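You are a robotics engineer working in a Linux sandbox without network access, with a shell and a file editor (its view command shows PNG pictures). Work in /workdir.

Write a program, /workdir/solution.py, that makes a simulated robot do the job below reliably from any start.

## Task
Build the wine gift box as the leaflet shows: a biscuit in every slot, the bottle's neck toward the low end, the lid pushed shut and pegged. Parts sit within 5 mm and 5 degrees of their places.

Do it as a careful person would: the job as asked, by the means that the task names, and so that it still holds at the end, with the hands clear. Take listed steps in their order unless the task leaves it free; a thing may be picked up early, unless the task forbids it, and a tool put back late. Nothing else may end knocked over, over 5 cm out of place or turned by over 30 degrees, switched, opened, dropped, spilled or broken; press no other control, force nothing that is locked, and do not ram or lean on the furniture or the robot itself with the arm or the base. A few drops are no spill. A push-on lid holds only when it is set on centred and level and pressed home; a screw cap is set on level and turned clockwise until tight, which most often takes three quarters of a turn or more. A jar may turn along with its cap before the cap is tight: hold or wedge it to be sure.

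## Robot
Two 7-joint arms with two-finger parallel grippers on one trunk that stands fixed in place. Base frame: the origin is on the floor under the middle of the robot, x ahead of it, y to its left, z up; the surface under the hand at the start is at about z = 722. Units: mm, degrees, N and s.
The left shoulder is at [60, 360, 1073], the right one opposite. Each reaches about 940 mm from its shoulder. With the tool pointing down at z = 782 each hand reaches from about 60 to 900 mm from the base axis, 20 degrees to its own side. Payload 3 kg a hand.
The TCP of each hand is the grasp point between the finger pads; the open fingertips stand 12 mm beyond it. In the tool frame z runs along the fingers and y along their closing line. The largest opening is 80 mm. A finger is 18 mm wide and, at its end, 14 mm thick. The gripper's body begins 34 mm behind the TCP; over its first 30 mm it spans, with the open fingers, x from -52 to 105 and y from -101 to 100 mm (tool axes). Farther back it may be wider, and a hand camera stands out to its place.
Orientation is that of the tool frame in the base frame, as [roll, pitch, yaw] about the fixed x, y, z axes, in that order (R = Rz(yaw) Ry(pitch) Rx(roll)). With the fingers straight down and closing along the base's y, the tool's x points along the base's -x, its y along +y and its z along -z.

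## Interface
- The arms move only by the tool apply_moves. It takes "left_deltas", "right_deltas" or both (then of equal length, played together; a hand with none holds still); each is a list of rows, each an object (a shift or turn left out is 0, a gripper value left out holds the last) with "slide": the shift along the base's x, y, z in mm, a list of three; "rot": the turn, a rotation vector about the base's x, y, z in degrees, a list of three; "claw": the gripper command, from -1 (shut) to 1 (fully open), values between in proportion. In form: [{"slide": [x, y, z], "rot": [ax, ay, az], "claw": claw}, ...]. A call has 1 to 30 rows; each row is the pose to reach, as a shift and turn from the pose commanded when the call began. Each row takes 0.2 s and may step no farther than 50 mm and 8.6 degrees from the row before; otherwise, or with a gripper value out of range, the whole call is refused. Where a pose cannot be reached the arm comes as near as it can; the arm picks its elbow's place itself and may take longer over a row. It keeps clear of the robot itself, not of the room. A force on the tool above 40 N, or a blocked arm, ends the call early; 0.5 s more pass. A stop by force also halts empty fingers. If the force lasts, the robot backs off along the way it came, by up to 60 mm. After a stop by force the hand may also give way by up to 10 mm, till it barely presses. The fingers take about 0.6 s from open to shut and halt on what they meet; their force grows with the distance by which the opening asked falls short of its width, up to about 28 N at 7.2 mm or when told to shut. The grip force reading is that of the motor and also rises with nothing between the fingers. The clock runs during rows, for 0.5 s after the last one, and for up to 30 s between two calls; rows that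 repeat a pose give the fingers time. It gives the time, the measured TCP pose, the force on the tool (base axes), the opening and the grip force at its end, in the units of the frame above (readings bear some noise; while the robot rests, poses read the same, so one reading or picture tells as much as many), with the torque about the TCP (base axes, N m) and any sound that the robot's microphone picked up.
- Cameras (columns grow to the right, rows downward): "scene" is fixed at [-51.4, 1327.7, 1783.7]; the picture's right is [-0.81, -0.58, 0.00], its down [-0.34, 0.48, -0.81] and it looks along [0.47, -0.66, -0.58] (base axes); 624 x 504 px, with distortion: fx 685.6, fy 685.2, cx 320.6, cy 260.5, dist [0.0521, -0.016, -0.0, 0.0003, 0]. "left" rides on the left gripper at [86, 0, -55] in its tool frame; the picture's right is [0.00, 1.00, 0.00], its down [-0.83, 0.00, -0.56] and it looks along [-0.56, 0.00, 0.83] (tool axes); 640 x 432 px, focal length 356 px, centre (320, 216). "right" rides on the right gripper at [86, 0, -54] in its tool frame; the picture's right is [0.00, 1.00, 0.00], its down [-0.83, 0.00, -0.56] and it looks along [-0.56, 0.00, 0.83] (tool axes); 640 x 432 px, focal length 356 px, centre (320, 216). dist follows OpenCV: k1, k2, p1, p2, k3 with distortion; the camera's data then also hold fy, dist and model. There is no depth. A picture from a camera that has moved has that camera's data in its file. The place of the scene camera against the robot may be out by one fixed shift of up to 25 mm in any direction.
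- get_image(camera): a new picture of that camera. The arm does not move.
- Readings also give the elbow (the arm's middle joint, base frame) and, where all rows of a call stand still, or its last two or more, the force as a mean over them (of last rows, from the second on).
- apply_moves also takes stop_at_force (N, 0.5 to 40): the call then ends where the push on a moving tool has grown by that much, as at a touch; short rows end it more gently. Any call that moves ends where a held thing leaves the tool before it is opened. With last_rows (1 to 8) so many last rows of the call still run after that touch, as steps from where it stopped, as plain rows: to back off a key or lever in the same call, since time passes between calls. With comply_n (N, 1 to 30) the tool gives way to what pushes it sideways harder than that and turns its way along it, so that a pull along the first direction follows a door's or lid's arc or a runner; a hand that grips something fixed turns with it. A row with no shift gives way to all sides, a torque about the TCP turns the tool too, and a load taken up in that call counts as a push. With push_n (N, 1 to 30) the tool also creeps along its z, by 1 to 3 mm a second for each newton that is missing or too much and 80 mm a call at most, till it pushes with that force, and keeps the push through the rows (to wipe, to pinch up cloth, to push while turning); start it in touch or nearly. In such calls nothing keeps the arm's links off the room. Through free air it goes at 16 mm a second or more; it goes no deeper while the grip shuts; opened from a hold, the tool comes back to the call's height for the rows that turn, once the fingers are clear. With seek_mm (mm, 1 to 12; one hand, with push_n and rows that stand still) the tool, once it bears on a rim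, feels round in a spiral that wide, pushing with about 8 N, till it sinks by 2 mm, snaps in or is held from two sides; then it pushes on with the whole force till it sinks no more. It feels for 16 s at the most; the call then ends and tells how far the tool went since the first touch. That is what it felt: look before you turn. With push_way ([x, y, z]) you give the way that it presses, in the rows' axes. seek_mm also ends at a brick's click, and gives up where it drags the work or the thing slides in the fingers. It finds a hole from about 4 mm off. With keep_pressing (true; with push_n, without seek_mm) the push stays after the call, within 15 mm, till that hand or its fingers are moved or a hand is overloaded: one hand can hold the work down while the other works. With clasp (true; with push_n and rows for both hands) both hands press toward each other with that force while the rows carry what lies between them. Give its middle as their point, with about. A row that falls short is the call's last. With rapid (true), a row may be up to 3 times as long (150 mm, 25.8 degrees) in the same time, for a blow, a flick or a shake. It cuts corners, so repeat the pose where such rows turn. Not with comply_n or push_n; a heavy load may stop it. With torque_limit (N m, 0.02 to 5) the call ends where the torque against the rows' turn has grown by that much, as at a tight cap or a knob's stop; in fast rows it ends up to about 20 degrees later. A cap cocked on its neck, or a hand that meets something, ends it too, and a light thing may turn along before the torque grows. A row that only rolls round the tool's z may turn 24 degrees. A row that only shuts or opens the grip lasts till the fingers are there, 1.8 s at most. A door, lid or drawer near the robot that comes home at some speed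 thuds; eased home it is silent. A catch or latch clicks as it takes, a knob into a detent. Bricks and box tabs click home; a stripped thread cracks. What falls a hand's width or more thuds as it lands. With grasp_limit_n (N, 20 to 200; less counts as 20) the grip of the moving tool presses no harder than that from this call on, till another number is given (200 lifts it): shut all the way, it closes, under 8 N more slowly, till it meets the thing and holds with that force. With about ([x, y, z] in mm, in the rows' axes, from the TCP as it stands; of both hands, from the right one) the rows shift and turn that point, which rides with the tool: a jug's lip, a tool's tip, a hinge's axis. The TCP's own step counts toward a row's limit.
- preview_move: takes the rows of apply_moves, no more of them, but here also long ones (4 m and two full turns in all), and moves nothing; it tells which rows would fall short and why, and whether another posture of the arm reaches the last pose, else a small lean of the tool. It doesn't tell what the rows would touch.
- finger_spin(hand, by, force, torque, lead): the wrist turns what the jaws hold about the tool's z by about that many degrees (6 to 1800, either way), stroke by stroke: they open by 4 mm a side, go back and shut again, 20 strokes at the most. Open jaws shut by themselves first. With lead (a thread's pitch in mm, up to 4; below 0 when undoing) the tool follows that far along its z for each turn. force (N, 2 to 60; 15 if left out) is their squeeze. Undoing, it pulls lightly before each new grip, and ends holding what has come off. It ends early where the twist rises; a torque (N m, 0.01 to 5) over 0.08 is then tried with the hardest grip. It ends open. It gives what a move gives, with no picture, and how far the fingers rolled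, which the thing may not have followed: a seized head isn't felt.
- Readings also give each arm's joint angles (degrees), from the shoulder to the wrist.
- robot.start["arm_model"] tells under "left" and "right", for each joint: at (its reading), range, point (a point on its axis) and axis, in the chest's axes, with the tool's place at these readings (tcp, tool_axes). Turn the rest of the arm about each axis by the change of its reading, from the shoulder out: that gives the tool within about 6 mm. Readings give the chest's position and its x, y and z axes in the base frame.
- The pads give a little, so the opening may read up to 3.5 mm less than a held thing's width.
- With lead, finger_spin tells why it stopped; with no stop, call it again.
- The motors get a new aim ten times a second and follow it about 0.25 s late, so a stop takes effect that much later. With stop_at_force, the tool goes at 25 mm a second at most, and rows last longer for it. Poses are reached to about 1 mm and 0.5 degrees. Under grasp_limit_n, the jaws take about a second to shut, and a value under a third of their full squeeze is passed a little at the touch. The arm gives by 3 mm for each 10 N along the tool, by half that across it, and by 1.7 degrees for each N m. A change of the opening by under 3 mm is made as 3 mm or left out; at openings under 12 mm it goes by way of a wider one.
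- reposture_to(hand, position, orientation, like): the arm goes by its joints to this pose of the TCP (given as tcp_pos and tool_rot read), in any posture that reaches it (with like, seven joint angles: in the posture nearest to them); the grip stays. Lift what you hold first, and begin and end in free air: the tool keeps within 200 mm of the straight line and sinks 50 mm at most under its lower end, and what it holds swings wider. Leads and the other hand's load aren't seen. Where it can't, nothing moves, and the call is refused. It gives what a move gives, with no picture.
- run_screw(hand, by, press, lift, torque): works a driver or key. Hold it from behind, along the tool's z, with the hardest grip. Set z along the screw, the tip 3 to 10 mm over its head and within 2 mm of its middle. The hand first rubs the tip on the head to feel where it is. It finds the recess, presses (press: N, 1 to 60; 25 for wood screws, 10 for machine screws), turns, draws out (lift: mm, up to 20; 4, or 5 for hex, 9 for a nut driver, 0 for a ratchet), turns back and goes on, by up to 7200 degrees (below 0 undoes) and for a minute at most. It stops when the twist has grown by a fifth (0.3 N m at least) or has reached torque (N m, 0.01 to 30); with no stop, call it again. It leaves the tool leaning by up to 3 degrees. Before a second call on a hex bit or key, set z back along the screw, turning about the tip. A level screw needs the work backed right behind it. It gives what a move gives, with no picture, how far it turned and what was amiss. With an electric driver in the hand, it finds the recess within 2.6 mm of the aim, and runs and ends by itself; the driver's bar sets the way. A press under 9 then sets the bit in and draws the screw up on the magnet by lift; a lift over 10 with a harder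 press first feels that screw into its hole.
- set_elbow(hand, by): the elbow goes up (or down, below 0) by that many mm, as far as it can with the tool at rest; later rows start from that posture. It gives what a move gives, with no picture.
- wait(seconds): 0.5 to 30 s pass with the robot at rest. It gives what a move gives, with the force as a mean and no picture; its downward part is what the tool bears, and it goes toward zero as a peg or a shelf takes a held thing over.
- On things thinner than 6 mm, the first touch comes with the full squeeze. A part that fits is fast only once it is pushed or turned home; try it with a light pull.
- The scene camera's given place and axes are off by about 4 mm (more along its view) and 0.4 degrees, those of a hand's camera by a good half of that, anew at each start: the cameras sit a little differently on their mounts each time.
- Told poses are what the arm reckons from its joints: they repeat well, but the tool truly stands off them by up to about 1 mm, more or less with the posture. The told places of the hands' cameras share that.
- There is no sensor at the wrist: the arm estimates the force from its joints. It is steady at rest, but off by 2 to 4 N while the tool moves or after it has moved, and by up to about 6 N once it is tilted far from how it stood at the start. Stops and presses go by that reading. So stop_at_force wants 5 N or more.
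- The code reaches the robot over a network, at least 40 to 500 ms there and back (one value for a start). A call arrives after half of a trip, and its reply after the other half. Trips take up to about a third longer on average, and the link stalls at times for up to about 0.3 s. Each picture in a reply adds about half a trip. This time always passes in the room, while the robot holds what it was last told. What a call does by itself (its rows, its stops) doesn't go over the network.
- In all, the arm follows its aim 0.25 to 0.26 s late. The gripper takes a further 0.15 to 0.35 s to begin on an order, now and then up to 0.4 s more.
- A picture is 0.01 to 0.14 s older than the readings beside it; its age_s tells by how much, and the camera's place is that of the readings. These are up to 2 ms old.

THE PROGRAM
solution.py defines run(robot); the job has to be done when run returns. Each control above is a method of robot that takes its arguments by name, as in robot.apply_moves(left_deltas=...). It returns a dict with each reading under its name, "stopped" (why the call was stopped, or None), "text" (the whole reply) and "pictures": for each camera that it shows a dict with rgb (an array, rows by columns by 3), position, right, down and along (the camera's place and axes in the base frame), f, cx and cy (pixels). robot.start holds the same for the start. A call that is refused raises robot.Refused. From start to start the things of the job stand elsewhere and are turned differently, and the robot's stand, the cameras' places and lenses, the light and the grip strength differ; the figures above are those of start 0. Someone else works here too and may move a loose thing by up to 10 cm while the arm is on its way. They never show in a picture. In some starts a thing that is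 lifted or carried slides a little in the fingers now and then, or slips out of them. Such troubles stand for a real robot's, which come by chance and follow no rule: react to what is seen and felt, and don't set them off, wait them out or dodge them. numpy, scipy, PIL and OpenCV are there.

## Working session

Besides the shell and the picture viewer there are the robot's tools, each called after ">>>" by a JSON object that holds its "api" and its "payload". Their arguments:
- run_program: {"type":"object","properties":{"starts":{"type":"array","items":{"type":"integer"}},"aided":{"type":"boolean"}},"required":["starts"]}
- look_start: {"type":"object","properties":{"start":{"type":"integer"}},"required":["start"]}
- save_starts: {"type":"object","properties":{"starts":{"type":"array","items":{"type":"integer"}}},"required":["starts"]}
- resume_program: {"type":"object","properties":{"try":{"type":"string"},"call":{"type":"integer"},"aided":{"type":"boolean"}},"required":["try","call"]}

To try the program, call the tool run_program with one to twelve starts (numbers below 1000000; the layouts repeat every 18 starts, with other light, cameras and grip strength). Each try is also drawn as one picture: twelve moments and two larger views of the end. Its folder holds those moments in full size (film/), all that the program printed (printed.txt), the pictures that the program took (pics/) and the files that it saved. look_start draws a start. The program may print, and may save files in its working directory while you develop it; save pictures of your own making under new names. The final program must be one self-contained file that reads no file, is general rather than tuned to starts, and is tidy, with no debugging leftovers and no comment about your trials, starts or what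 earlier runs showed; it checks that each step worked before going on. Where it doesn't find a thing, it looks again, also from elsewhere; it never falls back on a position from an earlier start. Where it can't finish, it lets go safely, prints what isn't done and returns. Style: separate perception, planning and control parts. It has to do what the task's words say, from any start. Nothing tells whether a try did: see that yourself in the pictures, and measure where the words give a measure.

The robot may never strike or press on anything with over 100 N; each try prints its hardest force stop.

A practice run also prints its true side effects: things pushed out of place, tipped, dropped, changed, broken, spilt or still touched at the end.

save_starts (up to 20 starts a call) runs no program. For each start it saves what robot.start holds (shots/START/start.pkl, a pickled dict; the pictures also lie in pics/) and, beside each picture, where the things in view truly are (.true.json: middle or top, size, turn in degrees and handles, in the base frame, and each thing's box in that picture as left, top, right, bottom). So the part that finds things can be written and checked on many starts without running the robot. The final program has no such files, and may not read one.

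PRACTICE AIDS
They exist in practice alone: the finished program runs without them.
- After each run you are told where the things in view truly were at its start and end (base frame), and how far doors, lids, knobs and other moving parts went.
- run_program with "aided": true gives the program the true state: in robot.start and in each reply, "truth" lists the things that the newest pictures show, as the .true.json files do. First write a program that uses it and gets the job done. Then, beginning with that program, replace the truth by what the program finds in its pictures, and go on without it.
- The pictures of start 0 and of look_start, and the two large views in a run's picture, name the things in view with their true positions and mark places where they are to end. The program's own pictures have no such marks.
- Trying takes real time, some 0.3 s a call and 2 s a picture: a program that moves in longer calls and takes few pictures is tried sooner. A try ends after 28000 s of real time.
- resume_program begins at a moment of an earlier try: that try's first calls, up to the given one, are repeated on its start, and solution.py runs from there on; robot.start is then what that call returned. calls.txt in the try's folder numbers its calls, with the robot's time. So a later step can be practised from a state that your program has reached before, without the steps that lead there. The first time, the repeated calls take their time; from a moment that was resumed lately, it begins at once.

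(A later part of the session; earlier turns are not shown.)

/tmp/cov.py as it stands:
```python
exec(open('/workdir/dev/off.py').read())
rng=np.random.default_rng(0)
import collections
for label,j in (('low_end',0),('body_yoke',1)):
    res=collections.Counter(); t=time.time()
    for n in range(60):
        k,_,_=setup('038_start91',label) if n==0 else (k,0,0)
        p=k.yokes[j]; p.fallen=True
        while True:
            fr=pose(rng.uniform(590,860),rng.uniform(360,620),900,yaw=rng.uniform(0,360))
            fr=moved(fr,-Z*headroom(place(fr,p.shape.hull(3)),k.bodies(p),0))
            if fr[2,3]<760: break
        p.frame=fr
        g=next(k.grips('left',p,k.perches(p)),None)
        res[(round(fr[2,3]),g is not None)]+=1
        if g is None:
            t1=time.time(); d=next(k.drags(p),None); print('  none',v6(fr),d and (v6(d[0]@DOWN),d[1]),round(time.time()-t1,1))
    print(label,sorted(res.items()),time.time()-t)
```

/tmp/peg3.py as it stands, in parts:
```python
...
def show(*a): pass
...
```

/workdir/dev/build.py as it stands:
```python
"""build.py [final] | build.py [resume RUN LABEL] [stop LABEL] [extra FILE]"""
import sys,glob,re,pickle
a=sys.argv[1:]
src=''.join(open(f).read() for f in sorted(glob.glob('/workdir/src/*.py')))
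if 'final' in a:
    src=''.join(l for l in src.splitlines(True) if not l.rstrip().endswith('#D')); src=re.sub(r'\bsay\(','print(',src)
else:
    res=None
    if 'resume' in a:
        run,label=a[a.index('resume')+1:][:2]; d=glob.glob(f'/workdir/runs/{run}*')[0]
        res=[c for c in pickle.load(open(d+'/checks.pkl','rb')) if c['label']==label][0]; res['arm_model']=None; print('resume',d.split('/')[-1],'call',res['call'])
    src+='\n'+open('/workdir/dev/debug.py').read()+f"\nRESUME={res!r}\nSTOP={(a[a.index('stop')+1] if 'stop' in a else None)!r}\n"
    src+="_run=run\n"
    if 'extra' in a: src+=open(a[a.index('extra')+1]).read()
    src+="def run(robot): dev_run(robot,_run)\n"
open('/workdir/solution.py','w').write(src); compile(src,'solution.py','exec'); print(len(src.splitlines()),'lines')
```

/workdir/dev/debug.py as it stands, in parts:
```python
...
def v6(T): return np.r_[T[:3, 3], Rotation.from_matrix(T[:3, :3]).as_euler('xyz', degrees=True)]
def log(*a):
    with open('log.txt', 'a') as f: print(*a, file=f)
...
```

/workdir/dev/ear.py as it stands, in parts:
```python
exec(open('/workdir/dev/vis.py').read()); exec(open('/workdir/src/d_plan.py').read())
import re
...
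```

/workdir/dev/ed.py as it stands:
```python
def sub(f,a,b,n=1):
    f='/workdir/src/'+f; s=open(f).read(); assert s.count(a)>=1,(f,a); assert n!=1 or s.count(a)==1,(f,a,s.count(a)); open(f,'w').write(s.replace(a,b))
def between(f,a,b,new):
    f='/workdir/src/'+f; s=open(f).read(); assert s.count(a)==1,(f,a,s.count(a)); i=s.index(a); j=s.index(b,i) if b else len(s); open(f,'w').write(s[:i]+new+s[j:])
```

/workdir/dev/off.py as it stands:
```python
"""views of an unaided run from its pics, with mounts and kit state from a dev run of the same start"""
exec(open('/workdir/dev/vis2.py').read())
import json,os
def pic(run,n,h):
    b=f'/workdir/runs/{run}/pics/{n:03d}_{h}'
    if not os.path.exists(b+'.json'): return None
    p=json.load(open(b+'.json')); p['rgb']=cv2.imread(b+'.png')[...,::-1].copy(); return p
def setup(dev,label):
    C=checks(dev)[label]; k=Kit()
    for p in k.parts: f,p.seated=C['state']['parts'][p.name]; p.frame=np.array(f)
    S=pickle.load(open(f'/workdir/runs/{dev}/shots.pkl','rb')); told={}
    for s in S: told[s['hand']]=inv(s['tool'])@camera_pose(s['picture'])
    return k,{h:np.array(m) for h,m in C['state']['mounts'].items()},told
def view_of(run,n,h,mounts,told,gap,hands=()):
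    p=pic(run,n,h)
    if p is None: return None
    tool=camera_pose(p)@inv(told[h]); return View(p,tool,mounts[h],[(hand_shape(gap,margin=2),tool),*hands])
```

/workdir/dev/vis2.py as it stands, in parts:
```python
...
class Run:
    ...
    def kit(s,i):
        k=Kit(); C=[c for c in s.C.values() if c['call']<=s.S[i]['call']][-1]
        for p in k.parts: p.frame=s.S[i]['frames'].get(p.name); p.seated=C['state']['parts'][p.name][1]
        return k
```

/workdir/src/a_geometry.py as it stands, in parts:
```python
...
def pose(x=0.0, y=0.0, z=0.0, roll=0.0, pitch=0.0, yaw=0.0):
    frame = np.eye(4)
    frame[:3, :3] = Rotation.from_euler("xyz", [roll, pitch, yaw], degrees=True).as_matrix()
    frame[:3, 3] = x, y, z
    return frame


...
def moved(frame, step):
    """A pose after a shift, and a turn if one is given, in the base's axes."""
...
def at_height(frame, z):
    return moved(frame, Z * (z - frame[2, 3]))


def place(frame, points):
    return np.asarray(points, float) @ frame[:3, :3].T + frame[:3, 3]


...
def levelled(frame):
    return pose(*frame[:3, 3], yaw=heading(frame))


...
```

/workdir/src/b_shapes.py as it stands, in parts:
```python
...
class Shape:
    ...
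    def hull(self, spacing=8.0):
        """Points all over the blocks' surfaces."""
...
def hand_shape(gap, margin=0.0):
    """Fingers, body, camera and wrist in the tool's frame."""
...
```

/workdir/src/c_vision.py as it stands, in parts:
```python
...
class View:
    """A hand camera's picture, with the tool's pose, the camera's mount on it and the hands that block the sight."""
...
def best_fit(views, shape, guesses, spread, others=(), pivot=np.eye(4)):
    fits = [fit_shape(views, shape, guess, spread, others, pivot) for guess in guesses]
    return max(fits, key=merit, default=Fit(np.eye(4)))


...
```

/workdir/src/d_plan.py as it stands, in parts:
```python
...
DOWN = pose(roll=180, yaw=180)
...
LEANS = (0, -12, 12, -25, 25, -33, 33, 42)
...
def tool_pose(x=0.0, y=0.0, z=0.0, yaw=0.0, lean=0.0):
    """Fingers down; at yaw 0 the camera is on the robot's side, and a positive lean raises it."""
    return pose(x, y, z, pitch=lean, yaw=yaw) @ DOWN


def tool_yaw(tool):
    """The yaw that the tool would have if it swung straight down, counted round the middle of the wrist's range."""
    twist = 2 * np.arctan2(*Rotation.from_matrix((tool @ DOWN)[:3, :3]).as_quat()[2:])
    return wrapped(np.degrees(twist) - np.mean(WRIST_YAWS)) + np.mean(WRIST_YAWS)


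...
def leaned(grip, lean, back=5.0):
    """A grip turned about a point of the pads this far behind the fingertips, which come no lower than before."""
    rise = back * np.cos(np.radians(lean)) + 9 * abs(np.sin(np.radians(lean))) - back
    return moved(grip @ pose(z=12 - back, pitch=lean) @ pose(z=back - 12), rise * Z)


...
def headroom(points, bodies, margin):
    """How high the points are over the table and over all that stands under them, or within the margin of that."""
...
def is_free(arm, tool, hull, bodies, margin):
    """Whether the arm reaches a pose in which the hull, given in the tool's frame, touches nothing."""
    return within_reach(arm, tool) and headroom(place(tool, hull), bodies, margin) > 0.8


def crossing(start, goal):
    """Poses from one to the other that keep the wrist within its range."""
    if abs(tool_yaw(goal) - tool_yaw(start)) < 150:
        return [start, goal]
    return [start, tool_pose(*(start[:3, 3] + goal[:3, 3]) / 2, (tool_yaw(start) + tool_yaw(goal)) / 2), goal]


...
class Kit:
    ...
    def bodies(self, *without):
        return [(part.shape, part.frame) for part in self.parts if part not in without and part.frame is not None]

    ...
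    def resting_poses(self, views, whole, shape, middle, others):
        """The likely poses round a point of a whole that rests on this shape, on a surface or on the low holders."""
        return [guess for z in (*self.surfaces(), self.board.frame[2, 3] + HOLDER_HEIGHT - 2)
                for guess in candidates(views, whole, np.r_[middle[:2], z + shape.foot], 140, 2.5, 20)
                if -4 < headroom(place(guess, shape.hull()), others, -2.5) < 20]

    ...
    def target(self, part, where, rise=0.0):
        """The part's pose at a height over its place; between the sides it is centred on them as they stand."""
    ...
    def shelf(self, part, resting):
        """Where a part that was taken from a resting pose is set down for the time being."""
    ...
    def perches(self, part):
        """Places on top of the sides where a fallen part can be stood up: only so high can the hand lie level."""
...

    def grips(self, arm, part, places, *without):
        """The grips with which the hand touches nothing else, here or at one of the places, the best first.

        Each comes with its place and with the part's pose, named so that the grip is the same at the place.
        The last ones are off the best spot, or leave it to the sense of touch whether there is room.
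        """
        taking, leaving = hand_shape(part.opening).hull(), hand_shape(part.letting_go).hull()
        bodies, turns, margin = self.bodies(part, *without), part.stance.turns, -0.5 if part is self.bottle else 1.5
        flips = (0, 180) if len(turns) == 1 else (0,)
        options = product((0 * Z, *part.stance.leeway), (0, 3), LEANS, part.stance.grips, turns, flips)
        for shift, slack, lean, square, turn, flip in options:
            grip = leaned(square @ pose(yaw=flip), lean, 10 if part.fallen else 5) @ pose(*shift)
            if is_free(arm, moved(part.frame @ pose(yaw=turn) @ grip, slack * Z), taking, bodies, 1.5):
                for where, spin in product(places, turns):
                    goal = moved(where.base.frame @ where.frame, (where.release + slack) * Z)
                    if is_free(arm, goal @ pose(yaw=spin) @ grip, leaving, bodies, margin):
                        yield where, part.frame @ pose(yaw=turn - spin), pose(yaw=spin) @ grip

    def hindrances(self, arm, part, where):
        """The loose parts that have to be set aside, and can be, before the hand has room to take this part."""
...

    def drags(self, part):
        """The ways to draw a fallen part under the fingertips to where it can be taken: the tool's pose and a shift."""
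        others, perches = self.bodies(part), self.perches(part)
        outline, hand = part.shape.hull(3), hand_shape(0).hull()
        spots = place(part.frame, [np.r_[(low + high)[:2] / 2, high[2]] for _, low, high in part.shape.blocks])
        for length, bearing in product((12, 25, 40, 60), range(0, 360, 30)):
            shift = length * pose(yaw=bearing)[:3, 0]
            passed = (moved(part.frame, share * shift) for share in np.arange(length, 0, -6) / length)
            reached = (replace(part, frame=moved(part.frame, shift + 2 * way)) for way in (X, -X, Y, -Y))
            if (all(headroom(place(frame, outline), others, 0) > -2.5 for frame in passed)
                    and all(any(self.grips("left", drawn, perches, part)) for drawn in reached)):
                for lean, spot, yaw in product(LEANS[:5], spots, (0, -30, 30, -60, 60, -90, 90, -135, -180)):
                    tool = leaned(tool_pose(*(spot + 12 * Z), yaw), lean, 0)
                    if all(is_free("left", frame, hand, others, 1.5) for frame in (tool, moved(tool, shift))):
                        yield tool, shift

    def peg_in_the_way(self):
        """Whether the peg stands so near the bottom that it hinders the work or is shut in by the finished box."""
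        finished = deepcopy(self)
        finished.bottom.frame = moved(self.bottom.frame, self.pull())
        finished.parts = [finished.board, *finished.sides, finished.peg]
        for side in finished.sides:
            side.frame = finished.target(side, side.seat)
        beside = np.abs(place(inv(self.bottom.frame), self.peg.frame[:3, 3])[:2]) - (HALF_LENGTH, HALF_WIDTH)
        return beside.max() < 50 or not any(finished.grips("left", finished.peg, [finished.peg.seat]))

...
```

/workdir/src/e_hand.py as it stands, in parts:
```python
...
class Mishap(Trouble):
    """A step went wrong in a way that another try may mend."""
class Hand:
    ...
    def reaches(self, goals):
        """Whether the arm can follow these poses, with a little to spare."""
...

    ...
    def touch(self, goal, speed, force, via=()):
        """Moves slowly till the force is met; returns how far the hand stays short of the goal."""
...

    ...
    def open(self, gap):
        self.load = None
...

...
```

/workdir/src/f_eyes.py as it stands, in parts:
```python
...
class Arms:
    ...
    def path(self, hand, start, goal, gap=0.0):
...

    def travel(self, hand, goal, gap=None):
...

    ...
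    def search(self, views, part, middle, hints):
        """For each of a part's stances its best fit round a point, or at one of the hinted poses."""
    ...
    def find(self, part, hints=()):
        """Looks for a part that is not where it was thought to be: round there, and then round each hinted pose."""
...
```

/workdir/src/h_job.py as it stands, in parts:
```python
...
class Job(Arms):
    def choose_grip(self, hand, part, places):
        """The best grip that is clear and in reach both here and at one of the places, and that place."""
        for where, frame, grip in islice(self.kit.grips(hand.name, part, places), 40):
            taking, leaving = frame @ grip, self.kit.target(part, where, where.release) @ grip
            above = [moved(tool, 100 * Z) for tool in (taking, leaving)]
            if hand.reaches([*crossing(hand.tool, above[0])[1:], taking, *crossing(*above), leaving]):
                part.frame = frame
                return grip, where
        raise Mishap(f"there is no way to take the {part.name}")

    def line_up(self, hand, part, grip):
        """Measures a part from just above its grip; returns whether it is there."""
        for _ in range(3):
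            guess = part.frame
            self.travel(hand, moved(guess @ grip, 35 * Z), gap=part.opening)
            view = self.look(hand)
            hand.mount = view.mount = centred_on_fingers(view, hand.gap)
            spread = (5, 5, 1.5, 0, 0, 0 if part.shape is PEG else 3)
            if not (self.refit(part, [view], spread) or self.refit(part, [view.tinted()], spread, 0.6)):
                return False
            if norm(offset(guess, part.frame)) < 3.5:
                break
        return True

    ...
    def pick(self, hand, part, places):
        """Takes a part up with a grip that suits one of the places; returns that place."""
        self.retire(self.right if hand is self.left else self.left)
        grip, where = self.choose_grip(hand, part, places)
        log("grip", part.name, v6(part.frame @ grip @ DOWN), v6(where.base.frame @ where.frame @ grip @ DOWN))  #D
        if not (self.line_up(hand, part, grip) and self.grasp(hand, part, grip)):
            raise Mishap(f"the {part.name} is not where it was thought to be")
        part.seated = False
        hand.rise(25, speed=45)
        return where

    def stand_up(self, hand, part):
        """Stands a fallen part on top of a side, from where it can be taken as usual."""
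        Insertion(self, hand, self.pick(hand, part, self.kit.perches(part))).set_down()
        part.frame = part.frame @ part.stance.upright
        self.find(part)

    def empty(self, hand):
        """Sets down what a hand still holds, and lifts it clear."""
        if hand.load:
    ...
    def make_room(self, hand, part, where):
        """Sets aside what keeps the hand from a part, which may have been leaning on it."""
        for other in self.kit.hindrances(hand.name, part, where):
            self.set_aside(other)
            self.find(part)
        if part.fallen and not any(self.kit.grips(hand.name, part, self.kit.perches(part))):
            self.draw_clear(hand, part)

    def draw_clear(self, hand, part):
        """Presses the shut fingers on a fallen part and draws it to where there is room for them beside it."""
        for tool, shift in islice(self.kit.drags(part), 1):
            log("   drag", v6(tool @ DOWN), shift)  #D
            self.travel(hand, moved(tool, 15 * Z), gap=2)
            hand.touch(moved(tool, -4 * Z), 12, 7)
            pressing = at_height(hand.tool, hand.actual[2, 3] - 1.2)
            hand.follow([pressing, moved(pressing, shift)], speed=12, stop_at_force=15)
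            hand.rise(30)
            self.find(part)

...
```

>>> {"api": "resume_program", "payload": {"try": "038_start91", "call": 318, "aided": true}}

```text
start 91: the program ran to its end; ended at 865 s after 151 calls; force stops 0; side effects: none; picture: runs/042_start91/film.png
truly, at the start (base frame, mm): beech biscuit middle [675.0, 305.0, 749.0], turned 0.0 degrees; beech biscuit middle [675.0, 271.0, 749.0], turned 0.0 degrees; beech biscuit middle [675.0, 237.0, 749.0], turned 0.0 degrees; beech biscuit middle [675.0, 203.0, 749.0], turned 0.0 degrees; beech biscuit middle [675.0, 169.0, 749.0], turned 0.0 degrees; beech biscuit middle [675.0, 135.0, 749.0], turned 0.0 degrees; trimmed box side middle [725.0, 384.0, 779.0], turned 0.0 degrees; trimmed box side middle [725.0, 439.0, 779.0], turned 0.0 degrees; tall box end middle [650.0, 498.0, 779.0], turned 0.0 degrees; low box end middle [800.0, 498.0, 771.0], turned 0.0 degrees; walnut body yoke middle [650.0, 555.0, 754.0], turned 0.0 degrees; walnut neck yoke middle [800.0, 555.0, 761.0], turned 0.0 degrees; small wine bottle middle [725.0, -25.0, 769.0], turned 0.0 degrees; thin pine lid middle [725.0, -145.0, 759.0], turned 0.0 degrees; red lid peg middle [569.0, 295.0, 750.0], turned 144.0 degrees; gift box parts board middle [725.0, 190.0, 743.0], turned -90.0 degrees
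truly, at the end (base frame, mm): trimmed box side middle [724.0, 191.0, 797.0], turned -90.0 degrees; trimmed box side middle [834.0, 190.0, 797.0], turned 90.0 degrees; tall box end middle [779.0, 325.0, 797.0], turned 0.0 degrees; low box end middle [780.0, 54.0, 789.0], turned 0.0 degrees; walnut body yoke middle [722.0, 469.0, 738.0], turned 61.0 degrees; walnut neck yoke middle [800.0, 555.0, 761.0], turned 0.0 degrees; small wine bottle middle [725.0, -25.0, 769.0], turned 0.0 degrees; thin pine lid middle [725.0, -145.0, 759.0], turned 0.0 degrees; red lid peg middle [569.0, 295.0, 750.0], turned 144.0 degrees; gift box parts board middle [725.0, 190.0, 743.0], turned -90.0 degrees
found body yoke True [721.66 468.31 739.77   1.5   -0.02  60.73]
  room True [721.66 468.31 739.77   1.5   -0.02  60.73]
  mishap the body yoke is not where it was thought to be
found body yoke True [721.78 468.36 739.39   0.23  -0.36  60.83]
  room True [721.78 468.36 739.39   0.23  -0.36  60.83]
  mishap the body yoke is not where it was thought to be
found body yoke True [721.82 468.49 739.12   0.16  -0.11  60.73]
  room True [721.82 468.49 739.12   0.16  -0.11  60.73]
  mishap the body yoke is not where it was thought to be
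MISHAP there is no way to take the body yoke
MISHAP there is no way to take the body yoke
Trying again: the body yoke is not where it was thought to be.
Trying again: the body yoke is not where it was thought to be.
Trying again: the body yoke is not where it was thought to be.
Trying again: the body yoke is not where it was thought to be.
Trying again: the body yoke is not where it was thought to be.
Trying again: the body yoke is not where it was thought to be.
Stopped: the body yoke could not be put in its place. Not done: body_yoke, neck_yoke, bottle, start_lid, shut_lid, peg, last_check.
real 476 calls 469 pictures 30
```

```bash
cd /workdir; cat > dev/lg.sh <<'E'
#!/bin/bash
# lg.sh RUN FROM_PATTERN NTH LINES
grep -v "picture\|TEXT" /workdir/runs/$1/log.txt | sed -E "s/ T \[[^]]*\]//; s/ q4,7 [-0-9. ]*/ /; s/ +/ /g; s/stop_at_force/sf/" | awk -v p="$2" -v n="$3" '$0~p{c++} c>=n' | grep -v "gap 80\.[0-9] 0\|gap 79\.[0-9] 0" | cut -c1-${5:-190} | head -$4
E
chmod +x dev/lg.sh; dev/lg.sh 042_start91 TOPPLED 1 32
```

```text
 TOPPLED body yoke [745.84 453.07 750. -30. 0. 54.52]
 fit find body yoke [ 780.38 334.41 751.08 -4.88 0.65 -178.94] 45/68
 fit find body yoke [721.66 468.31 739.77 1.5 -0.02 60.73] 107/112
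 truth (722, 469, 738, 61, 90) (800, 555, 761, 0, 0)
>> found body yoke True [721.66 468.31 739.77 1.5 -0.02 60.73]
>> room True [721.66 468.31 739.77 1.5 -0.02 60.73]
grip body yoke [704.39 436.76 753.39 1.54 11.97 61.05] [710.09 348.58 861.41 89.7 -0.03 -77.68]
#341 t532.1 l n9 [ -10.8 35.01 -160.74] [-10.38 7.93 3.16] 0.3374999999999999 -> [704.2 437.2 788.6] lag [-0.2 0.4 0.2] [ 178.2 -11.8 -118.9] F [-1.3 -0.6 -0.3] gap 54.0 0.0 
 fingers [ 0.18 4. -0.06 4. ]
 fit body yoke [ 0.06 -0.21 -0.3 -0. -0. 0.05] 47/50
 truth (722, 469, 738, 61, 90) (800, 555, 761, 0, 0)
#343 t533.3 l n2 [ 0.23 -0.06 -19.3 ] [-0.02 -0. 0.05] -> [704.2 437.3 769.7] lag [-0.4 0.6 0.6] [ 178.2 -11.8 -118.9] F [ 0.3 -0.2 2.3] gap 54.0 0.1 
#344 t535.1 l n6 [ 0. 0. -16.] [-0.02 0. -0. ] {'sf': 12} -> [704.6 437.1 755.5] lag [-0. 0.4 2.4] [ 178.1 -11.8 -118.8] F [ 0. -1.4 6.4] gap 54.0 1.1 
#345 t535.8 l n1 [0. 0. 0.] [0. 0. 0.] 0.3374999999999999 -> [704.6 437.2 755.6] lag [-0. 0.5 2.5] [ 178.2 -12. -118.8] F [-0.2 -0.4 6.5] gap 54.0 0.2 
#346 t537.6 l n6 [ 0. 0. 40.] [ 0. -0. 0.] -> [704.2 437.1 793.3] lag [-0.4 0.4 0.2] [ 178.5 -12. -118.9] F [ 0.1 0.9 -1.4] gap 54.0 0.1 
>> mishap the body yoke is not where it was thought to be
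#347 t539.4 l n6 [ 0. 0. 30.] [0. 0. 0.] -> [704.7 437.3 823.5] lag [0.1 0.6 0.4] [ 178.5 -12. -118.9] F [-0.3 0.1 -1.7] gap 54.0 0.1 
 fit find body yoke [723.79 460.51 737.78 13.71 -1.34 58.78] 48/136
 fit find body yoke [721.78 468.36 739.39 0.23 -0.36 60.83] 115/120
 truth (722, 469, 738, 61, 90) (800, 555, 761, 0, 0)
>> found body yoke True [721.78 468.36 739.39 0.23 -0.36 60.83]
>> room True [721.78 468.36 739.39 0.23 -0.36 60.83]
 preview left hand would fall short: row 5, 6 (row 5: joint 5, 7 at its end (1 is at the shoulder); short by 20.0 mm and 12.0 degrees; anot
grip body yoke [ 738.79 498.71 754.11 -0.26 25.36 -119.28] [688.97 327.01 861.55 -90.2 0.22 -24.68]
#356 t575.8 l n30 [ 46.23 82.55 -160.02] [ 20.01 35.46 -173.85] 0.3374999999999999 -> [738.4 499.5 789.5] lag [-0.4 0.8 0.4] [-179.8 -25.4 60.5] F [-1. -0.3 1.9] gap 54.0 0.1 
#357 t576.5 l n1 [0. 0. 0.] [0. 0. 0.] -> [738.4 499.5 789.6] lag [-0.4 0.8 0.5] [-179.8 -25.4 60.6] F [-0.9 -0.5 2. ] gap 54.0 0.1 
 fingers [ 0.12 4. -0.18 4. ]
 fit body yoke [ 0.88 -0.34 -0.08 -0. 0. -0. ] 35/38
 truth (722, 469, 738, 61, 90) (800, 555, 761, 0, 0)
#359 t577.7 l n2 [ 0.72 0.6 -19.08] [-0. 0. -0.] -> [739.8 500. 770.7] lag [0.3 0.7 0.7] [-179.8 -25.4 60.6] F [-1.5 0. 4.3] gap 54.0 0.0 
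#360 t579.4 l n6 [ 0. 0. -16.] [0. 0. 0.] {'sf': 12} -> [740. 499.5 758.6] lag [0.5 0.2 4.6] [179.8 -25.5 60.7] F [-4. -2.5 9.8] gap 53.6 0.1 
#361 t580.2 l n1 [0. 0. 0.] [0. 0. 0.] 0.3374999999999999 -> [740. 499.6 758.6] lag [0.5 0.3 4.6] [179.7 -25.5 60.7] F [-3.9 -2.4 9.9] gap 53.6 0.2 
```

```bash
cd /workdir; grep "preview\|^grip" runs/042_start91/log.txt | cut -c1-150 | head -40; cat > /tmp/t.py <<'E'
exec(open('/workdir/dev/off.py').read())
k,_,_=setup('038_start91','low_end')
p=k.yokes[0]; p.fallen=True; p.frame=pose(721.8,468.4,739.2,yaw=60.8)
for where,fr,g in islice(k.grips('left',p,k.perches(p)),30):
    t=where.base.frame@where.frame@g
    print(v6(fr@g@DOWN).round(),'->',t[:3,3].round(),'z',t[:3,2].round(1),'x',t[:3,0].round(1),round(tool_yaw(t)))
E
python3 /tmp/t.py; python3 - <<'E'
import pickle
s=pickle.load(open('/workdir/shots/0/start.pkl','rb')) if __import__('os').path.exists('/workdir/shots/0/start.pkl') else None
print(s['arm_model']['left'] if s else None)
E
```

```text
grip body yoke [616.64 554.91 774.88   0.     0.     0.03] [746.01 261.3  792.96   0.    -0.     0.17]
grip body yoke [704.39 436.76 753.39   1.54  11.97  61.05] [710.09 348.58 861.41  89.7   -0.03 -77.68]
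   preview left hand would fall short: row 5, 6 (row 5: joint 5, 7 at its end (1 is at the shoulder); short by 20.0 mm and 12.0 degrees; anot
grip body yoke [ 738.79  498.71  754.11   -0.26   25.36 -119.28] [688.97 327.01 861.55 -90.2    0.22 -24.68]
grip body yoke [705.09 438.55 753.64   0.19  32.89  60.83] [ 868.26  326.43  861.5    89.93   -0.09 -146.86]
grip body yoke [704.03 437.22 753.11   0.21  12.1   60.76] [710.09 348.58 861.41  89.7   -0.03 -77.68]
grip body yoke [705.05 438.66 753.51   0.17  32.75  60.85] [ 868.26  326.43  861.5    89.93   -0.09 -146.86]
grip body yoke [704.25 436.9  753.52   0.88  12.11  60.89] [710.09 348.58 861.41  89.7   -0.03 -77.68]
grip body yoke [705.51 439.05 752.73   0.14  40.9   61.13] [ 867.63  326.12  861.5    89.91   -0.08 -137.86]
grip body yoke [704.83 437.94 753.75   0.89  24.75  61.15] [ 868.87  326.35  861.5    89.94   -0.1  -154.86]
grip body yoke [704.03 436.62 753.84   0.56  11.65  60.92] [710.09 348.58 861.41  89.7   -0.03 -77.68]
[705. 438. 754.   0.  33.  61.] -> [868. 326. 861.] z [ 0.5 -0.8 -0. ] x [ 0.8  0.5 -0. ] -147
[705. 438. 754.   0.  33.  61.] -> [709. 347. 861.] z [ 0.8  0.5 -0. ] x [-0.5  0.8  0. ] -57
[705. 439. 753.   0.  42.  61.] -> [868. 326. 862.] z [ 0.7 -0.7 -0. ] x [ 0.7  0.7 -0. ] -138
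[705. 439. 753.   0.  42.  61.] -> [709. 346. 861.] z [ 0.7  0.7 -0. ] x [-0.7  0.7  0. ] -48
{'at': [-8.28, -6.73, 0.73, 141.76, 0.12, 45.01, -7.61], 'range': [[-164.0, 164.0], [-99.0, 99.0], [-164.0, 164.0], [6.0, 174.0], [-164.0, 164.0], [-33.0, 179.0], [-209.0, 119.0]], 'point': [[60.0, 360.0, 0.0], [60.0, 360.0, 0.0], [23.4, 354.7, 313.8], [104.6, 365.4, 323.5], [431.4, 409.0, 110.1], [431.4, 409.0, 110.1], [518.6, 420.7, 3.1]], 'axis': [[0.0, 0.0, -1.0], [-0.1439, 0.9896, 0.0], [0.1159, 0.0169, -0.9931], [-0.1314, 0.9913, 0.0015], [-0.7005, -0.0939, 0.7075], [-0.1328, 0.9911, 0.0], [0.0007, 0.0001, 1.0]], 'slides': [False, False, False, False, False, False, False], 'tcp': [518.5, 420.7, -96.9], 'tool_axes': [[-1.0, -0.0004, 0.0007], [-0.0004, 1.0, -0.0001], [-0.0007, -0.0001, -1.0]]}
```

```bash
cd /workdir; cat > /tmp/e.py <<'E'
exec(open('dev/ed.py').read())
sub('d_plan.py','''        flips = (0, 180) if len(turns) == 1 else (0,)
        options = product((0 * Z, *part.stance.leeway), (0, 3), LEANS, part.stance.grips, turns, flips)
''','''        slacks, flips = (0,) if part.fallen else (0, 3), (0, 180) if len(turns) == 1 else (0,)
        options = product((0 * Z, *part.stance.leeway), slacks, LEANS, part.stance.grips, turns, flips)
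''')
between('h_job.py','    def choose_grip','    def line_up','''    def usable_grips(self, hand, part, places):
        """The clear grips with which the arm can take a part to one of the places, the best first."""
        for where, frame, grip in islice(self.kit.grips(hand.name, part, places), 80):
            taking, leaving = frame @ grip, self.kit.target(part, where, where.release) @ grip
            above = [moved(tool, 100 * Z) for tool in (taking, leaving)]
            if hand.reaches([*crossing(hand.tool, above[0])[1:], taking, *crossing(*above), leaving]):
                yield where, frame, grip

''')
sub('h_job.py','''        grip, where = self.choose_grip(hand, part, places)
''','''        choice = next(self.usable_grips(hand, part, places), None)
        if choice is None:
            raise Mishap(f"there is no way to take the {part.name}")
        where, part.frame, grip = choice
''')
sub('h_job.py','not any(self.kit.grips(hand.name, part, self.kit.perches(part))):','not any(self.usable_grips(hand, part, self.kit.perches(part))):')
E
python3 /tmp/e.py; python3 /tmp/cov.py | cut -c1-150;  python3 dev/build.py resume 038_start91 low_end stop neck_yoke extra dev/x_topple.py
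```

```text
  none [ 637.43  584.43  738.28    0.      0.   -165.07] (array([678.41, 587.74, 754.68,   0.  ,   0.  ,  -0.  ]), array([-6.  , 10.39,  0.  ])) 2.9
  none [840.4  611.66 738.28   0.     0.     5.29] (array([795.06, 617.78, 757.36,  -0.  , -25.  , -30.  ]), array([ 0., 60.,  0.])) 12.8
  none [823.18 615.11 738.28   0.     0.   -15.4 ] (array([786.14, 632.94, 754.68,   0.  ,   0.  , -60.  ]), array([-21.65,  12.5 ,   0.  ])) 4.0
  none [844.83 392.97 738.28   0.     0.   -48.68] (array([823.64, 428.2 , 754.68,   0.  ,   0.  , -60.  ]), array([12.,  0.,  0.])) 0.5
  none [827.95 492.78 748.28   0.     0.   123.95] (array([844.44, 455.12, 764.68,   0.  ,   0.  ,  -0.  ]), array([-10.39,   6.  ,   0.  ])) 1.1
  none [ 746.15  410.47  748.28    0.      0.   -170.63] (array([787.26, 409.81, 764.68,   0.  ,   0.  , -90.  ]), array([-10.39,   6.  ,   0.  ])) 5.
low_end [((738, False), 4), ((738, True), 15), ((748, False), 2), ((748, True), 39)] 37.78146529197693
  none [852.98 490.96 748.28   0.     0.   -88.76] (array([839.48, 490.66, 764.68,   0.  ,   0.  ,  -0.  ]), array([-10.39,   6.  ,   0.  ])) 0.7
  none [ 844.79  411.82  738.28    0.      0.   -175.62] (array([811.95, 401.93, 754.68,   0.  ,   0.  , -90.  ]), array([34.64, 20.  ,  0.  ])) 9.4
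  none [792.02 382.54 748.28   0.     0.   153.31] (array([758.79, 391.02, 764.68,   0.  ,   0.  , -90.  ]), array([-12.5 ,  21.65,   0.  ])) 4.4
body_yoke [((738, False), 1), ((738, True), 4), ((748, False), 2), ((748, True), 52), ((754, True), 1)] 21.249509811401367
resume 038_start91 call 318
2124 lines
```

>>> {"api": "resume_program", "payload": {"try": "038_start91", "call": 318, "aided": true}}

```text
start 91: the program ran to its end; ended at 752 s after 98 calls; force stops 0; side effects: none; picture: runs/043_start91/film.png
truly, at the start (base frame, mm): beech biscuit middle [675.0, 305.0, 749.0], turned 0.0 degrees; beech biscuit middle [675.0, 271.0, 749.0], turned 0.0 degrees; beech biscuit middle [675.0, 237.0, 749.0], turned 0.0 degrees; beech biscuit middle [675.0, 203.0, 749.0], turned 0.0 degrees; beech biscuit middle [675.0, 169.0, 749.0], turned 0.0 degrees; beech biscuit middle [675.0, 135.0, 749.0], turned 0.0 degrees; trimmed box side middle [725.0, 384.0, 779.0], turned 0.0 degrees; trimmed box side middle [725.0, 439.0, 779.0], turned 0.0 degrees; tall box end middle [650.0, 498.0, 779.0], turned 0.0 degrees; low box end middle [800.0, 498.0, 771.0], turned 0.0 degrees; walnut body yoke middle [650.0, 555.0, 754.0], turned 0.0 degrees; walnut neck yoke middle [800.0, 555.0, 761.0], turned 0.0 degrees; small wine bottle middle [725.0, -25.0, 769.0], turned 0.0 degrees; thin pine lid middle [725.0, -145.0, 759.0], turned 0.0 degrees; red lid peg middle [569.0, 295.0, 750.0], turned 144.0 degrees; gift box parts board middle [725.0, 190.0, 743.0], turned -90.0 degrees
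truly, at the end (base frame, mm): trimmed box side middle [724.0, 191.0, 797.0], turned -90.0 degrees; trimmed box side middle [834.0, 190.0, 797.0], turned 90.0 degrees; tall box end middle [779.0, 325.0, 797.0], turned 0.0 degrees; low box end middle [779.0, 54.0, 789.0], turned 0.0 degrees; walnut body yoke middle [726.0, 536.0, 750.0], turned -4.0 degrees; walnut neck yoke middle [800.0, 556.0, 762.0], turned -1.0 degrees; small wine bottle middle [725.0, -25.0, 769.0], turned 0.0 degrees; thin pine lid middle [725.0, -145.0, 759.0], turned 0.0 degrees; red lid peg middle [569.0, 295.0, 750.0], turned 144.0 degrees; gift box parts board middle [725.0, 190.0, 743.0], turned -90.0 degrees
found body yoke True [727.15 466.36 744.75  -7.38  -4.11  58.35]
  room True [727.15 466.36 744.75  -7.38  -4.11  58.35]
  stood False [ 722.71  312.06  842.56   -0.45    0.   -179.63]
found body yoke True [725.96 538.29 742.57  17.9    0.43  -4.56]
  room True [725.96 538.29 742.57  17.9    0.43  -4.56]
  mishap there is no way to take the body yoke
found body yoke True [726.2  537.19 745.99  20.54  -1.6   -4.85]
  room True [726.2  537.19 745.99  20.54  -1.6   -4.85]
  mishap there is no way to take the body yoke
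found body yoke True [726.34 538.25 743.03  15.72  -0.28  -4.2 ]
  room True [726.34 538.25 743.03  15.72  -0.28  -4.2 ]
  mishap there is no way to take the body yoke
MISHAP there is no way to take the body yoke
Stopped: the body yoke was not found. Not done: body_yoke, neck_yoke, bottle, start_lid, shut_lid, peg, last_check.
real 383 calls 416 pictures 18
```

```bash
cd /workdir; dev/lg.sh 043_start91 TOPPLED 2 40 | grep -v "^#"; python3 - <<'E'
import pickle,cv2,numpy as np
S=pickle.load(open('/workdir/runs/043_start91/shots.pkl','rb'))
cv2.imwrite('/tmp/m.png',np.hstack([S[i]['picture']['rgb'] for i in (7,8)])[...,::-1])
E
```

```text
 TOPPLED body yoke [725.82 512.25 750. -30. 0. -0.21]
 fit find body yoke [723.13 517.1 750.6 -8.81 1.04 -2.69] 70/136
 fit find body yoke [725.4 535.16 752.21 -1.48 1.98 -4.16] 58/94
 truth (726, 536, 750, -4, 51) (800, 556, 762, -1, 2)
 fit find body yoke [711.46 520.5 734.48 -0.71 0.7 -1.94] 79/156
 fit find body yoke [725.96 538.29 742.57 17.9 0.43 -4.56] 88/145
 truth (726, 536, 750, -4, 51) (800, 556, 762, -1, 2)
>> found body yoke True [725.96 538.29 742.57 17.9 0.43 -4.56]
>> room True [725.96 538.29 742.57 17.9 0.43 -4.56]
>> mishap there is no way to take the body yoke
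 fit find body yoke [720.34 538.12 742.92 5.3 0.22 -5.55] 44/87
 fit find body yoke [726.2 537.19 745.99 20.54 -1.6 -4.85] 67/96
 truth (726, 536, 750, -4, 51) (800, 556, 762, -1, 2)
>> found body yoke True [726.2 537.19 745.99 20.54 -1.6 -4.85]
>> room True [726.2 537.19 745.99 20.54 -1.6 -4.85]
>> mishap there is no way to take the body yoke
 fit find body yoke [709.69 527.18 741.15 0.5 -0.44 155.36] 56/118
 fit find body yoke [726.34 538.25 743.03 15.72 -0.28 -4.2 ] 58/90
 truth (726, 536, 750, -4, 51) (800, 556, 762, -1, 2)
>> found body yoke True [726.34 538.25 743.03 15.72 -0.28 -4.2 ]
>> room True [726.34 538.25 743.03 15.72 -0.28 -4.2 ]
>> mishap there is no way to take the body yoke
>> MISHAP there is no way to take the body yoke
 fit find body yoke [726.11 538.75 740.65 4.58 -0.23 -5.59] 51/88
 fit find body yoke [726.3 537.31 749.93 20.97 -4.58 -4.7 ] 53/90
 truth (726, 536, 750, -4, 51) (800, 556, 762, -1, 2)
 fit find body yoke [709.87 522.39 733.98 -2.28 1.31 -2.65] 70/147
 fit find body yoke [725.25 537.7 744.89 8.3 -2.36 -8.16] 74/142
 truth (726, 536, 750, -4, 51) (800, 556, 762, -1, 2)
 fit find body yoke [723.9 515.94 747.95 1.08 0.18 -4.23] 97/224
 fit find body yoke [719.1 498.3 738.37 6.49 -0.24 175.64] 95/198
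 truth (726, 536, 750, -4, 51) (800, 556, 762, -1, 2)
>> Stopped: the body yoke was not found. Not done: body_yoke, neck_yoke, bottle, start_lid, shut_lid, peg, last_check.
```

View /tmp/m.png

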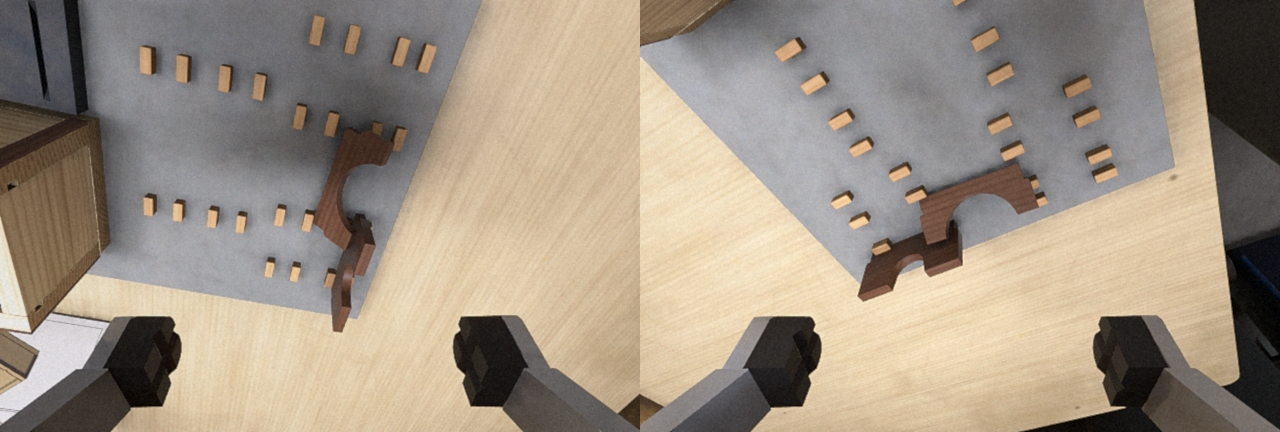

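```bash
cd /workdir; cat > /tmp/e.py <<'E'
exec(open('dev/ed.py').read())
between('f_eyes.py','        resting = kit.resting_poses(views, whole','    def find(self','''        resting = kit.resting_poses(views, whole, part.shape, middle, others)
        leaning = [hint @ pose(roll=roll) for hint in hints for roll in (0, -11, 11)]
        fits = [max(best_fit(views, whole, resting, (4, 4, 4, 3, 2, 4), others),
                    best_fit(views, whole, leaning, (6, 6, 4, 6, 3, 3), others), key=merit)]
        for flat in (stance.shape for stance in part.stances[1:]):
            lying = best_fit(views, flat, kit.resting_poses(views, flat, flat, middle, others), (4, 4, 5, 14, 8, 4), others)
            propped = [moved(lying.frame, rise * Z) @ pose(roll=roll) for rise in (0, 8) for roll in (-20, 20, 40)]
            fits.append(max(lying, best_fit(views, flat, propped, (4, 6, 6, 12, 6, 4), others), key=merit))
        return fits

''')
between('d_plan.py','    def hindrances','    def drags','''    def hindrances(self, arm, part, where):
        """The loose parts that have to be set aside, and can be, before the hand has room to take this part."""
        places = self.perches(part) if part.fallen else [where]
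        if any(self.grips(arm, part, places)):
            return []
        loose = [other for other in self.plates if other is not part and not other.seated]
        needed = place(moved(part.frame, 3 * Z), part.shape.hull(3))
        for _, frame, grip in islice(self.grips(arm, part, places, *loose), 1):
            needed = place(frame @ grip, hand_shape(part.opening).hull())
        return [other for other in loose if headroom(needed, [(other.shape, other.frame)], 2) < 0.8
                and any(self.grips("left", other, [self.shelf(other, other.frame)]))]

''')
E
python3 /tmp/e.py; cat > /tmp/t.py <<'E'
exec(open('/workdir/dev/off.py').read())
class A(Arms):
    def __init__(s,k): s.kit=k
S=pickle.load(open('/workdir/runs/043_start91/shots.pkl','rb'))
def view(x): return View(x['picture'],x['tool'],x['mount'],[(hand_shape(g,2),t) for g,t in x['hands']])
k,_,_=setup('038_start91','low_end'); p=k.yokes[0]
for ids in ((7,8),(10,11),(12,13)):
    V=[view(S[i]) for i in ids]; p.fallen=False
    t=time.time(); fits=A(k).search(V,p,np.array([726,520,740.]),[p.frame]); print(time.time()-t)
    for f in fits: show('',f)
    p.fallen=True; p.frame=fits[1].frame
    print([o.name for o in k.hindrances('left',p,p.seat)], next(k.drags(p),None))
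E
python3 /tmp/t.py
```

```text
12.248480558395386
  fit  [ 810.15  571.64  731.45   -0.68   -0.86 -179.92] 38/47
  fit  [725.84 536.14 750.38  38.95  -0.77  -4.5 ] 101/114
['neck yoke'] None
11.075534582138062
  fit  [723.09 533.9  731.68   0.22   0.34 -28.72] 49/92
  fit  [725.85 535.81 750.58  38.65  -0.    -4.27] 95/114
['neck yoke'] None
10.967866897583008
  fit  [709.7  527.22 741.1    0.47  -0.46 155.36] 56/118
  fit  [726.   536.36 750.44  39.3   -0.15  -4.18] 99/114
['neck yoke'] None
```

```bash
cd /workdir; python3 dev/build.py resume 038_start91 low_end stop neck_yoke extra dev/x_topple.py
```

```text
resume 038_start91 call 318
2128 lines
```

>>> {"api": "resume_program", "payload": {"try": "038_start91", "call": 318, "aided": true}}

```text
start 91: the program ran to its end; ended at 1000 s after 156 calls; force stops 0; side effects: none; picture: runs/044_start91/film.png
truly, at the start (base frame, mm): beech biscuit middle [675.0, 305.0, 749.0], turned 0.0 degrees; beech biscuit middle [675.0, 271.0, 749.0], turned 0.0 degrees; beech biscuit middle [675.0, 237.0, 749.0], turned 0.0 degrees; beech biscuit middle [675.0, 203.0, 749.0], turned 0.0 degrees; beech biscuit middle [675.0, 169.0, 749.0], turned 0.0 degrees; beech biscuit middle [675.0, 135.0, 749.0], turned 0.0 degrees; trimmed box side middle [725.0, 384.0, 779.0], turned 0.0 degrees; trimmed box side middle [725.0, 439.0, 779.0], turned 0.0 degrees; tall box end middle [650.0, 498.0, 779.0], turned 0.0 degrees; low box end middle [800.0, 498.0, 771.0], turned 0.0 degrees; walnut body yoke middle [650.0, 555.0, 754.0], turned 0.0 degrees; walnut neck yoke middle [800.0, 555.0, 761.0], turned 0.0 degrees; small wine bottle middle [725.0, -25.0, 769.0], turned 0.0 degrees; thin pine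 lid middle [725.0, -145.0, 759.0], turned 0.0 degrees; red lid peg middle [569.0, 295.0, 750.0], turned 144.0 degrees; gift box parts board middle [725.0, 190.0, 743.0], turned -90.0 degrees
truly, at the end (base frame, mm): trimmed box side middle [724.0, 191.0, 797.0], turned -90.0 degrees; trimmed box side middle [834.0, 190.0, 797.0], turned 90.0 degrees; tall box end middle [779.0, 325.0, 797.0], turned 0.0 degrees; low box end middle [779.0, 54.0, 789.0], turned 0.0 degrees; walnut body yoke middle [726.0, 537.0, 747.0], turned 177.0 degrees; walnut neck yoke middle [679.0, 669.0, 749.0], turned 0.0 degrees; small wine bottle middle [725.0, -25.0, 769.0], turned 0.0 degrees; thin pine lid middle [725.0, -145.0, 759.0], turned 0.0 degrees; red lid peg middle [569.0, 295.0, 750.0], turned 144.0 degrees; gift box parts board middle [725.0, 190.0, 743.0], turned -90.0 degrees
found body yoke True [722.19 468.62 740.11   2.11  -0.11  61.15]
  room True [722.33 475.48 738.92   0.41  -0.03  60.1 ]
  stood False [ 832.01  311.57  842.97    0.13    0.12 -179.79]
found body yoke True [726.1  536.74 750.21  39.04  -0.03  -4.82]
  room True [725.47 536.78 747.46  22.9    1.25  -2.24]
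  mishap there is no way to take the body yoke
found body yoke True [725.32 536.76 747.47  22.41   1.32  -2.23]
  room True [725.32 536.76 747.47  22.41   1.32  -2.23]
  mishap there is no way to take the body yoke
found body yoke True [725.66 536.32 747.24  21.52   1.23  -2.44]
  room True [725.66 536.32 747.24  21.52   1.23  -2.44]
  mishap there is no way to take the body yoke
MISHAP there is no way to take the body yoke
Trying again: there is no way to take the body yoke.
Trying again: there is no way to take the body yoke.
Trying again: there is no way to take the body yoke.
Trying again: there is no way to take the body yoke.
Trying again: there is no way to take the body yoke.
Trying again: there is no way to take the body yoke.
Stopped: the body yoke could not be put in its place. Not done: body_yoke, neck_yoke, bottle, start_lid, shut_lid, peg, last_check.
real 1042 calls 474 pictures 32
```

```bash
cd /workdir; cat > /tmp/e.py <<'E'
exec(open('dev/ed.py').read())
between('d_plan.py','    def drags','    def peg_in_the_way','''    def drags(self, part):
        """The ways to draw a fallen part under the fingertips till it lies flat and can be taken: a pose and a shift."""
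        others, perches = self.bodies(part), self.perches(part)
        outline, hand = part.shape.hull(3), hand_shape(2).hull()
        flat = at_height(levelled(part.frame), place(part.frame, outline)[:, 2].min() + part.shape.foot)
        spots = place(part.frame, [np.r_[(low + high)[:2] / 2, high[2]] for _, low, high in part.shape.blocks])
        for length, bearing in product((12, 20, 30, 45, 60), range(0, 360, 30)):
            shift = length * flat[:3, :3] @ pose(yaw=bearing)[:3, 0]
            passed = [moved(part.frame, share * shift) for share in np.arange(length, 0, -6) / length]
            reached = (replace(part, frame=moved(flat, shift + 2 * way)) for way in (X, -X, Y, -Y))
            if (all(headroom(place(frame, outline), others, 0) > -2.5 for frame in (moved(flat, shift), *passed))
                    and all(any(self.grips("left", drawn, perches, part)) for drawn in reached)):
                for lean, spot, yaw in product(LEANS[:5], spots[::-1], (0, -30, 30, -60, 60, -90, 90, -135, -180)):
                    tool = leaned(tool_pose(*(spot + 12 * Z), yaw), lean, 0)
                    if all(is_free("left", frame, hand, others, 1.5) for frame in (tool, moved(tool, shift))):
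                        yield tool, shift

''')
sub('h_job.py','''        part.frame = part.frame @ part.stance.upright
        self.find(part)
''','''        part.frame = part.frame @ part.stance.upright
        self.find(part)
        if part.fallen:
            raise Mishap(f"the {part.name} has fallen over again")
''')
sub('h_job.py','''            self.travel(hand, moved(tool, 15 * Z), gap=2)
            hand.touch(moved(tool, -4 * Z), 12, 7)''','''            self.travel(hand, moved(tool, 20 * Z), gap=2)
            hand.touch(moved(tool, -4 * Z), 12, 7)''')
E
python3 /tmp/e.py; cat > /tmp/t.py <<'E'
exec(open('/workdir/dev/off.py').read())
k,_,_=setup('038_start91','low_end'); p=k.yokes[0]; k.yokes[1].frame=pose(679,669,722)
p.fallen=True
for f in (pose(725.3,536.8,747.5,22.4,1.3,-2.2),pose(725.7,536.3,747.2,21.5,1.2,-2.4)):
    p.frame=f; t=time.time(); d=next(k.drags(p),None); print(d and (v6(d[0]@DOWN),d[1]),time.time()-t)
E
python3 /tmp/t.py
```

```text
(array([724.71, 522.24, 758.25,   0.  ,   0.  ,  -0.  ]), array([29.98, -1.15,  0.  ])) 0.49216437339782715
(array([725.07, 521.72, 758.18,   0.  ,   0.  ,  -0.  ]), array([-29.97,   1.26,   0.  ])) 0.5667316913604736
```

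```bash
cd /workdir; python3 dev/build.py resume 038_start91 low_end stop neck_yoke extra dev/x_topple.py
```

```text
resume 038_start91 call 318
2131 lines
```

>>> {"api": "resume_program", "payload": {"try": "038_start91", "call": 318, "aided": true}}

```text
start 91: the program ran to its end; ended at 1689 s after 451 calls; force stops 0; side effects: none; picture: runs/045_start91/film.png
truly, at the start (base frame, mm): beech biscuit middle [675.0, 305.0, 749.0], turned 0.0 degrees; beech biscuit middle [675.0, 271.0, 749.0], turned 0.0 degrees; beech biscuit middle [675.0, 237.0, 749.0], turned 0.0 degrees; beech biscuit middle [675.0, 203.0, 749.0], turned 0.0 degrees; beech biscuit middle [675.0, 169.0, 749.0], turned 0.0 degrees; beech biscuit middle [675.0, 135.0, 749.0], turned 0.0 degrees; trimmed box side middle [725.0, 384.0, 779.0], turned 0.0 degrees; trimmed box side middle [725.0, 439.0, 779.0], turned 0.0 degrees; tall box end middle [650.0, 498.0, 779.0], turned 0.0 degrees; low box end middle [800.0, 498.0, 771.0], turned 0.0 degrees; walnut body yoke middle [650.0, 555.0, 754.0], turned 0.0 degrees; walnut neck yoke middle [800.0, 555.0, 761.0], turned 0.0 degrees; small wine bottle middle [725.0, -25.0, 769.0], turned 0.0 degrees; thin pine lid middle [725.0, -145.0, 759.0], turned 0.0 degrees; red lid peg middle [569.0, 295.0, 750.0], turned 144.0 degrees; gift box parts board middle [725.0, 190.0, 743.0], turned -90.0 degrees
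truly, at the end (base frame, mm): trimmed box side middle [724.0, 189.0, 797.0], turned -90.0 degrees; trimmed box side middle [834.0, 189.0, 797.0], turned 90.0 degrees; tall box end middle [779.0, 325.0, 797.0], turned 0.0 degrees; low box end middle [780.0, 54.0, 789.0], turned 0.0 degrees; walnut body yoke middle [779.0, 261.0, 772.0], turned -1.0 degrees; walnut neck yoke middle [780.0, 117.0, 779.0], turned 0.0 degrees; small wine bottle middle [725.0, -25.0, 769.0], turned 0.0 degrees; thin pine lid middle [725.0, -145.0, 759.0], turned 0.0 degrees; red lid peg middle [569.0, 295.0, 750.0], turned 144.0 degrees; slotted box bottom middle [779.0, 190.0, 743.0], turned -90.0 degrees; gift box parts board middle [725.0, 190.0, 743.0], turned -90.0 degrees; gift box leaflet middle [1054.0, 114.0, 855.0], turned -91.0 degrees
found body yoke True [722.4  467.64 740.01   2.04  -0.85  60.45]
  room True [722.75 475.02 739.45   1.75  -0.05  60.02]
  stood False [ 833.37  311.7   842.67   -0.19   -0.02 -179.75]
found body yoke True [725.07 537.92 749.2   39.16  -7.74 -10.21]
  room True [748.21 535.05 745.39  21.71  -0.23  -0.25]
  mishap there is no way to take the body yoke
found body yoke True [747.69 534.54 746.97  24.72   0.22  -0.09]
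  room True [753.2  536.2  739.2    0.55   0.04  -0.45]
  stood False [ 723.1   313.13  842.42   -0.53   -0.03 -179.81]
found body yoke True [ 748.63  526.3   744.23    1.23    6.83 -103.3 ]
  room True [ 748.63  526.3   744.23    1.23    6.83 -103.3 ]
  stood False [726.09 151.66 842.23   0.21   0.13   0.04]
found neck yoke True [722.79 455.98 744.02   6.58  -2.67 115.69]
  room True [722.79 455.98 744.02   6.58  -2.67 115.69]
  stood False [723.16 312.92 842.45  -0.22  -0.01 179.49]
found neck yoke True [696.74 483.01 747.37   2.28   9.49  14.81]
  room True [696.74 483.01 747.37   2.28   9.49  14.81]
  stood False [723.08 311.19 842.68  -0.24  -0.08 179.91]
found neck yoke True [685.66 589.78 740.08 -24.31  -0.46  -2.77]
  room True [688.   594.84 737.53 -21.25   0.48  -0.05]
  mishap there is no way to take the neck yoke
found neck yoke True [688.29 595.48 736.01 -20.72  -0.12  -0.07]
  room True [699.38 616.49 728.55  -2.05   0.58   0.13]
  mishap there is no way to take the neck yoke
found neck yoke True [699.92 616.94 727.94  -1.46   0.68   0.07]
  room True [712.59 640.21 729.03  -0.65   1.18   0.31]
  stood False [723.74 308.93 842.56  -0.18   0.   178.77]
real 2198 calls 769 pictures 87
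```

```bash
cd /workdir; cp -r src old/src_ctx11a
sed "s/^_SEED.*/_SEED = 5; _N = {'low end': 3}\ndef _only(job, part): _tfill(job, job.kit.ends[1])\nJob.fill = _only/" dev/x_topple.py > /tmp/x_low.py; python3 dev/build.py resume 038_start91 low_end stop body_yoke extra /tmp/x_low.py
```

```text
resume 038_start91 call 318
2133 lines
```

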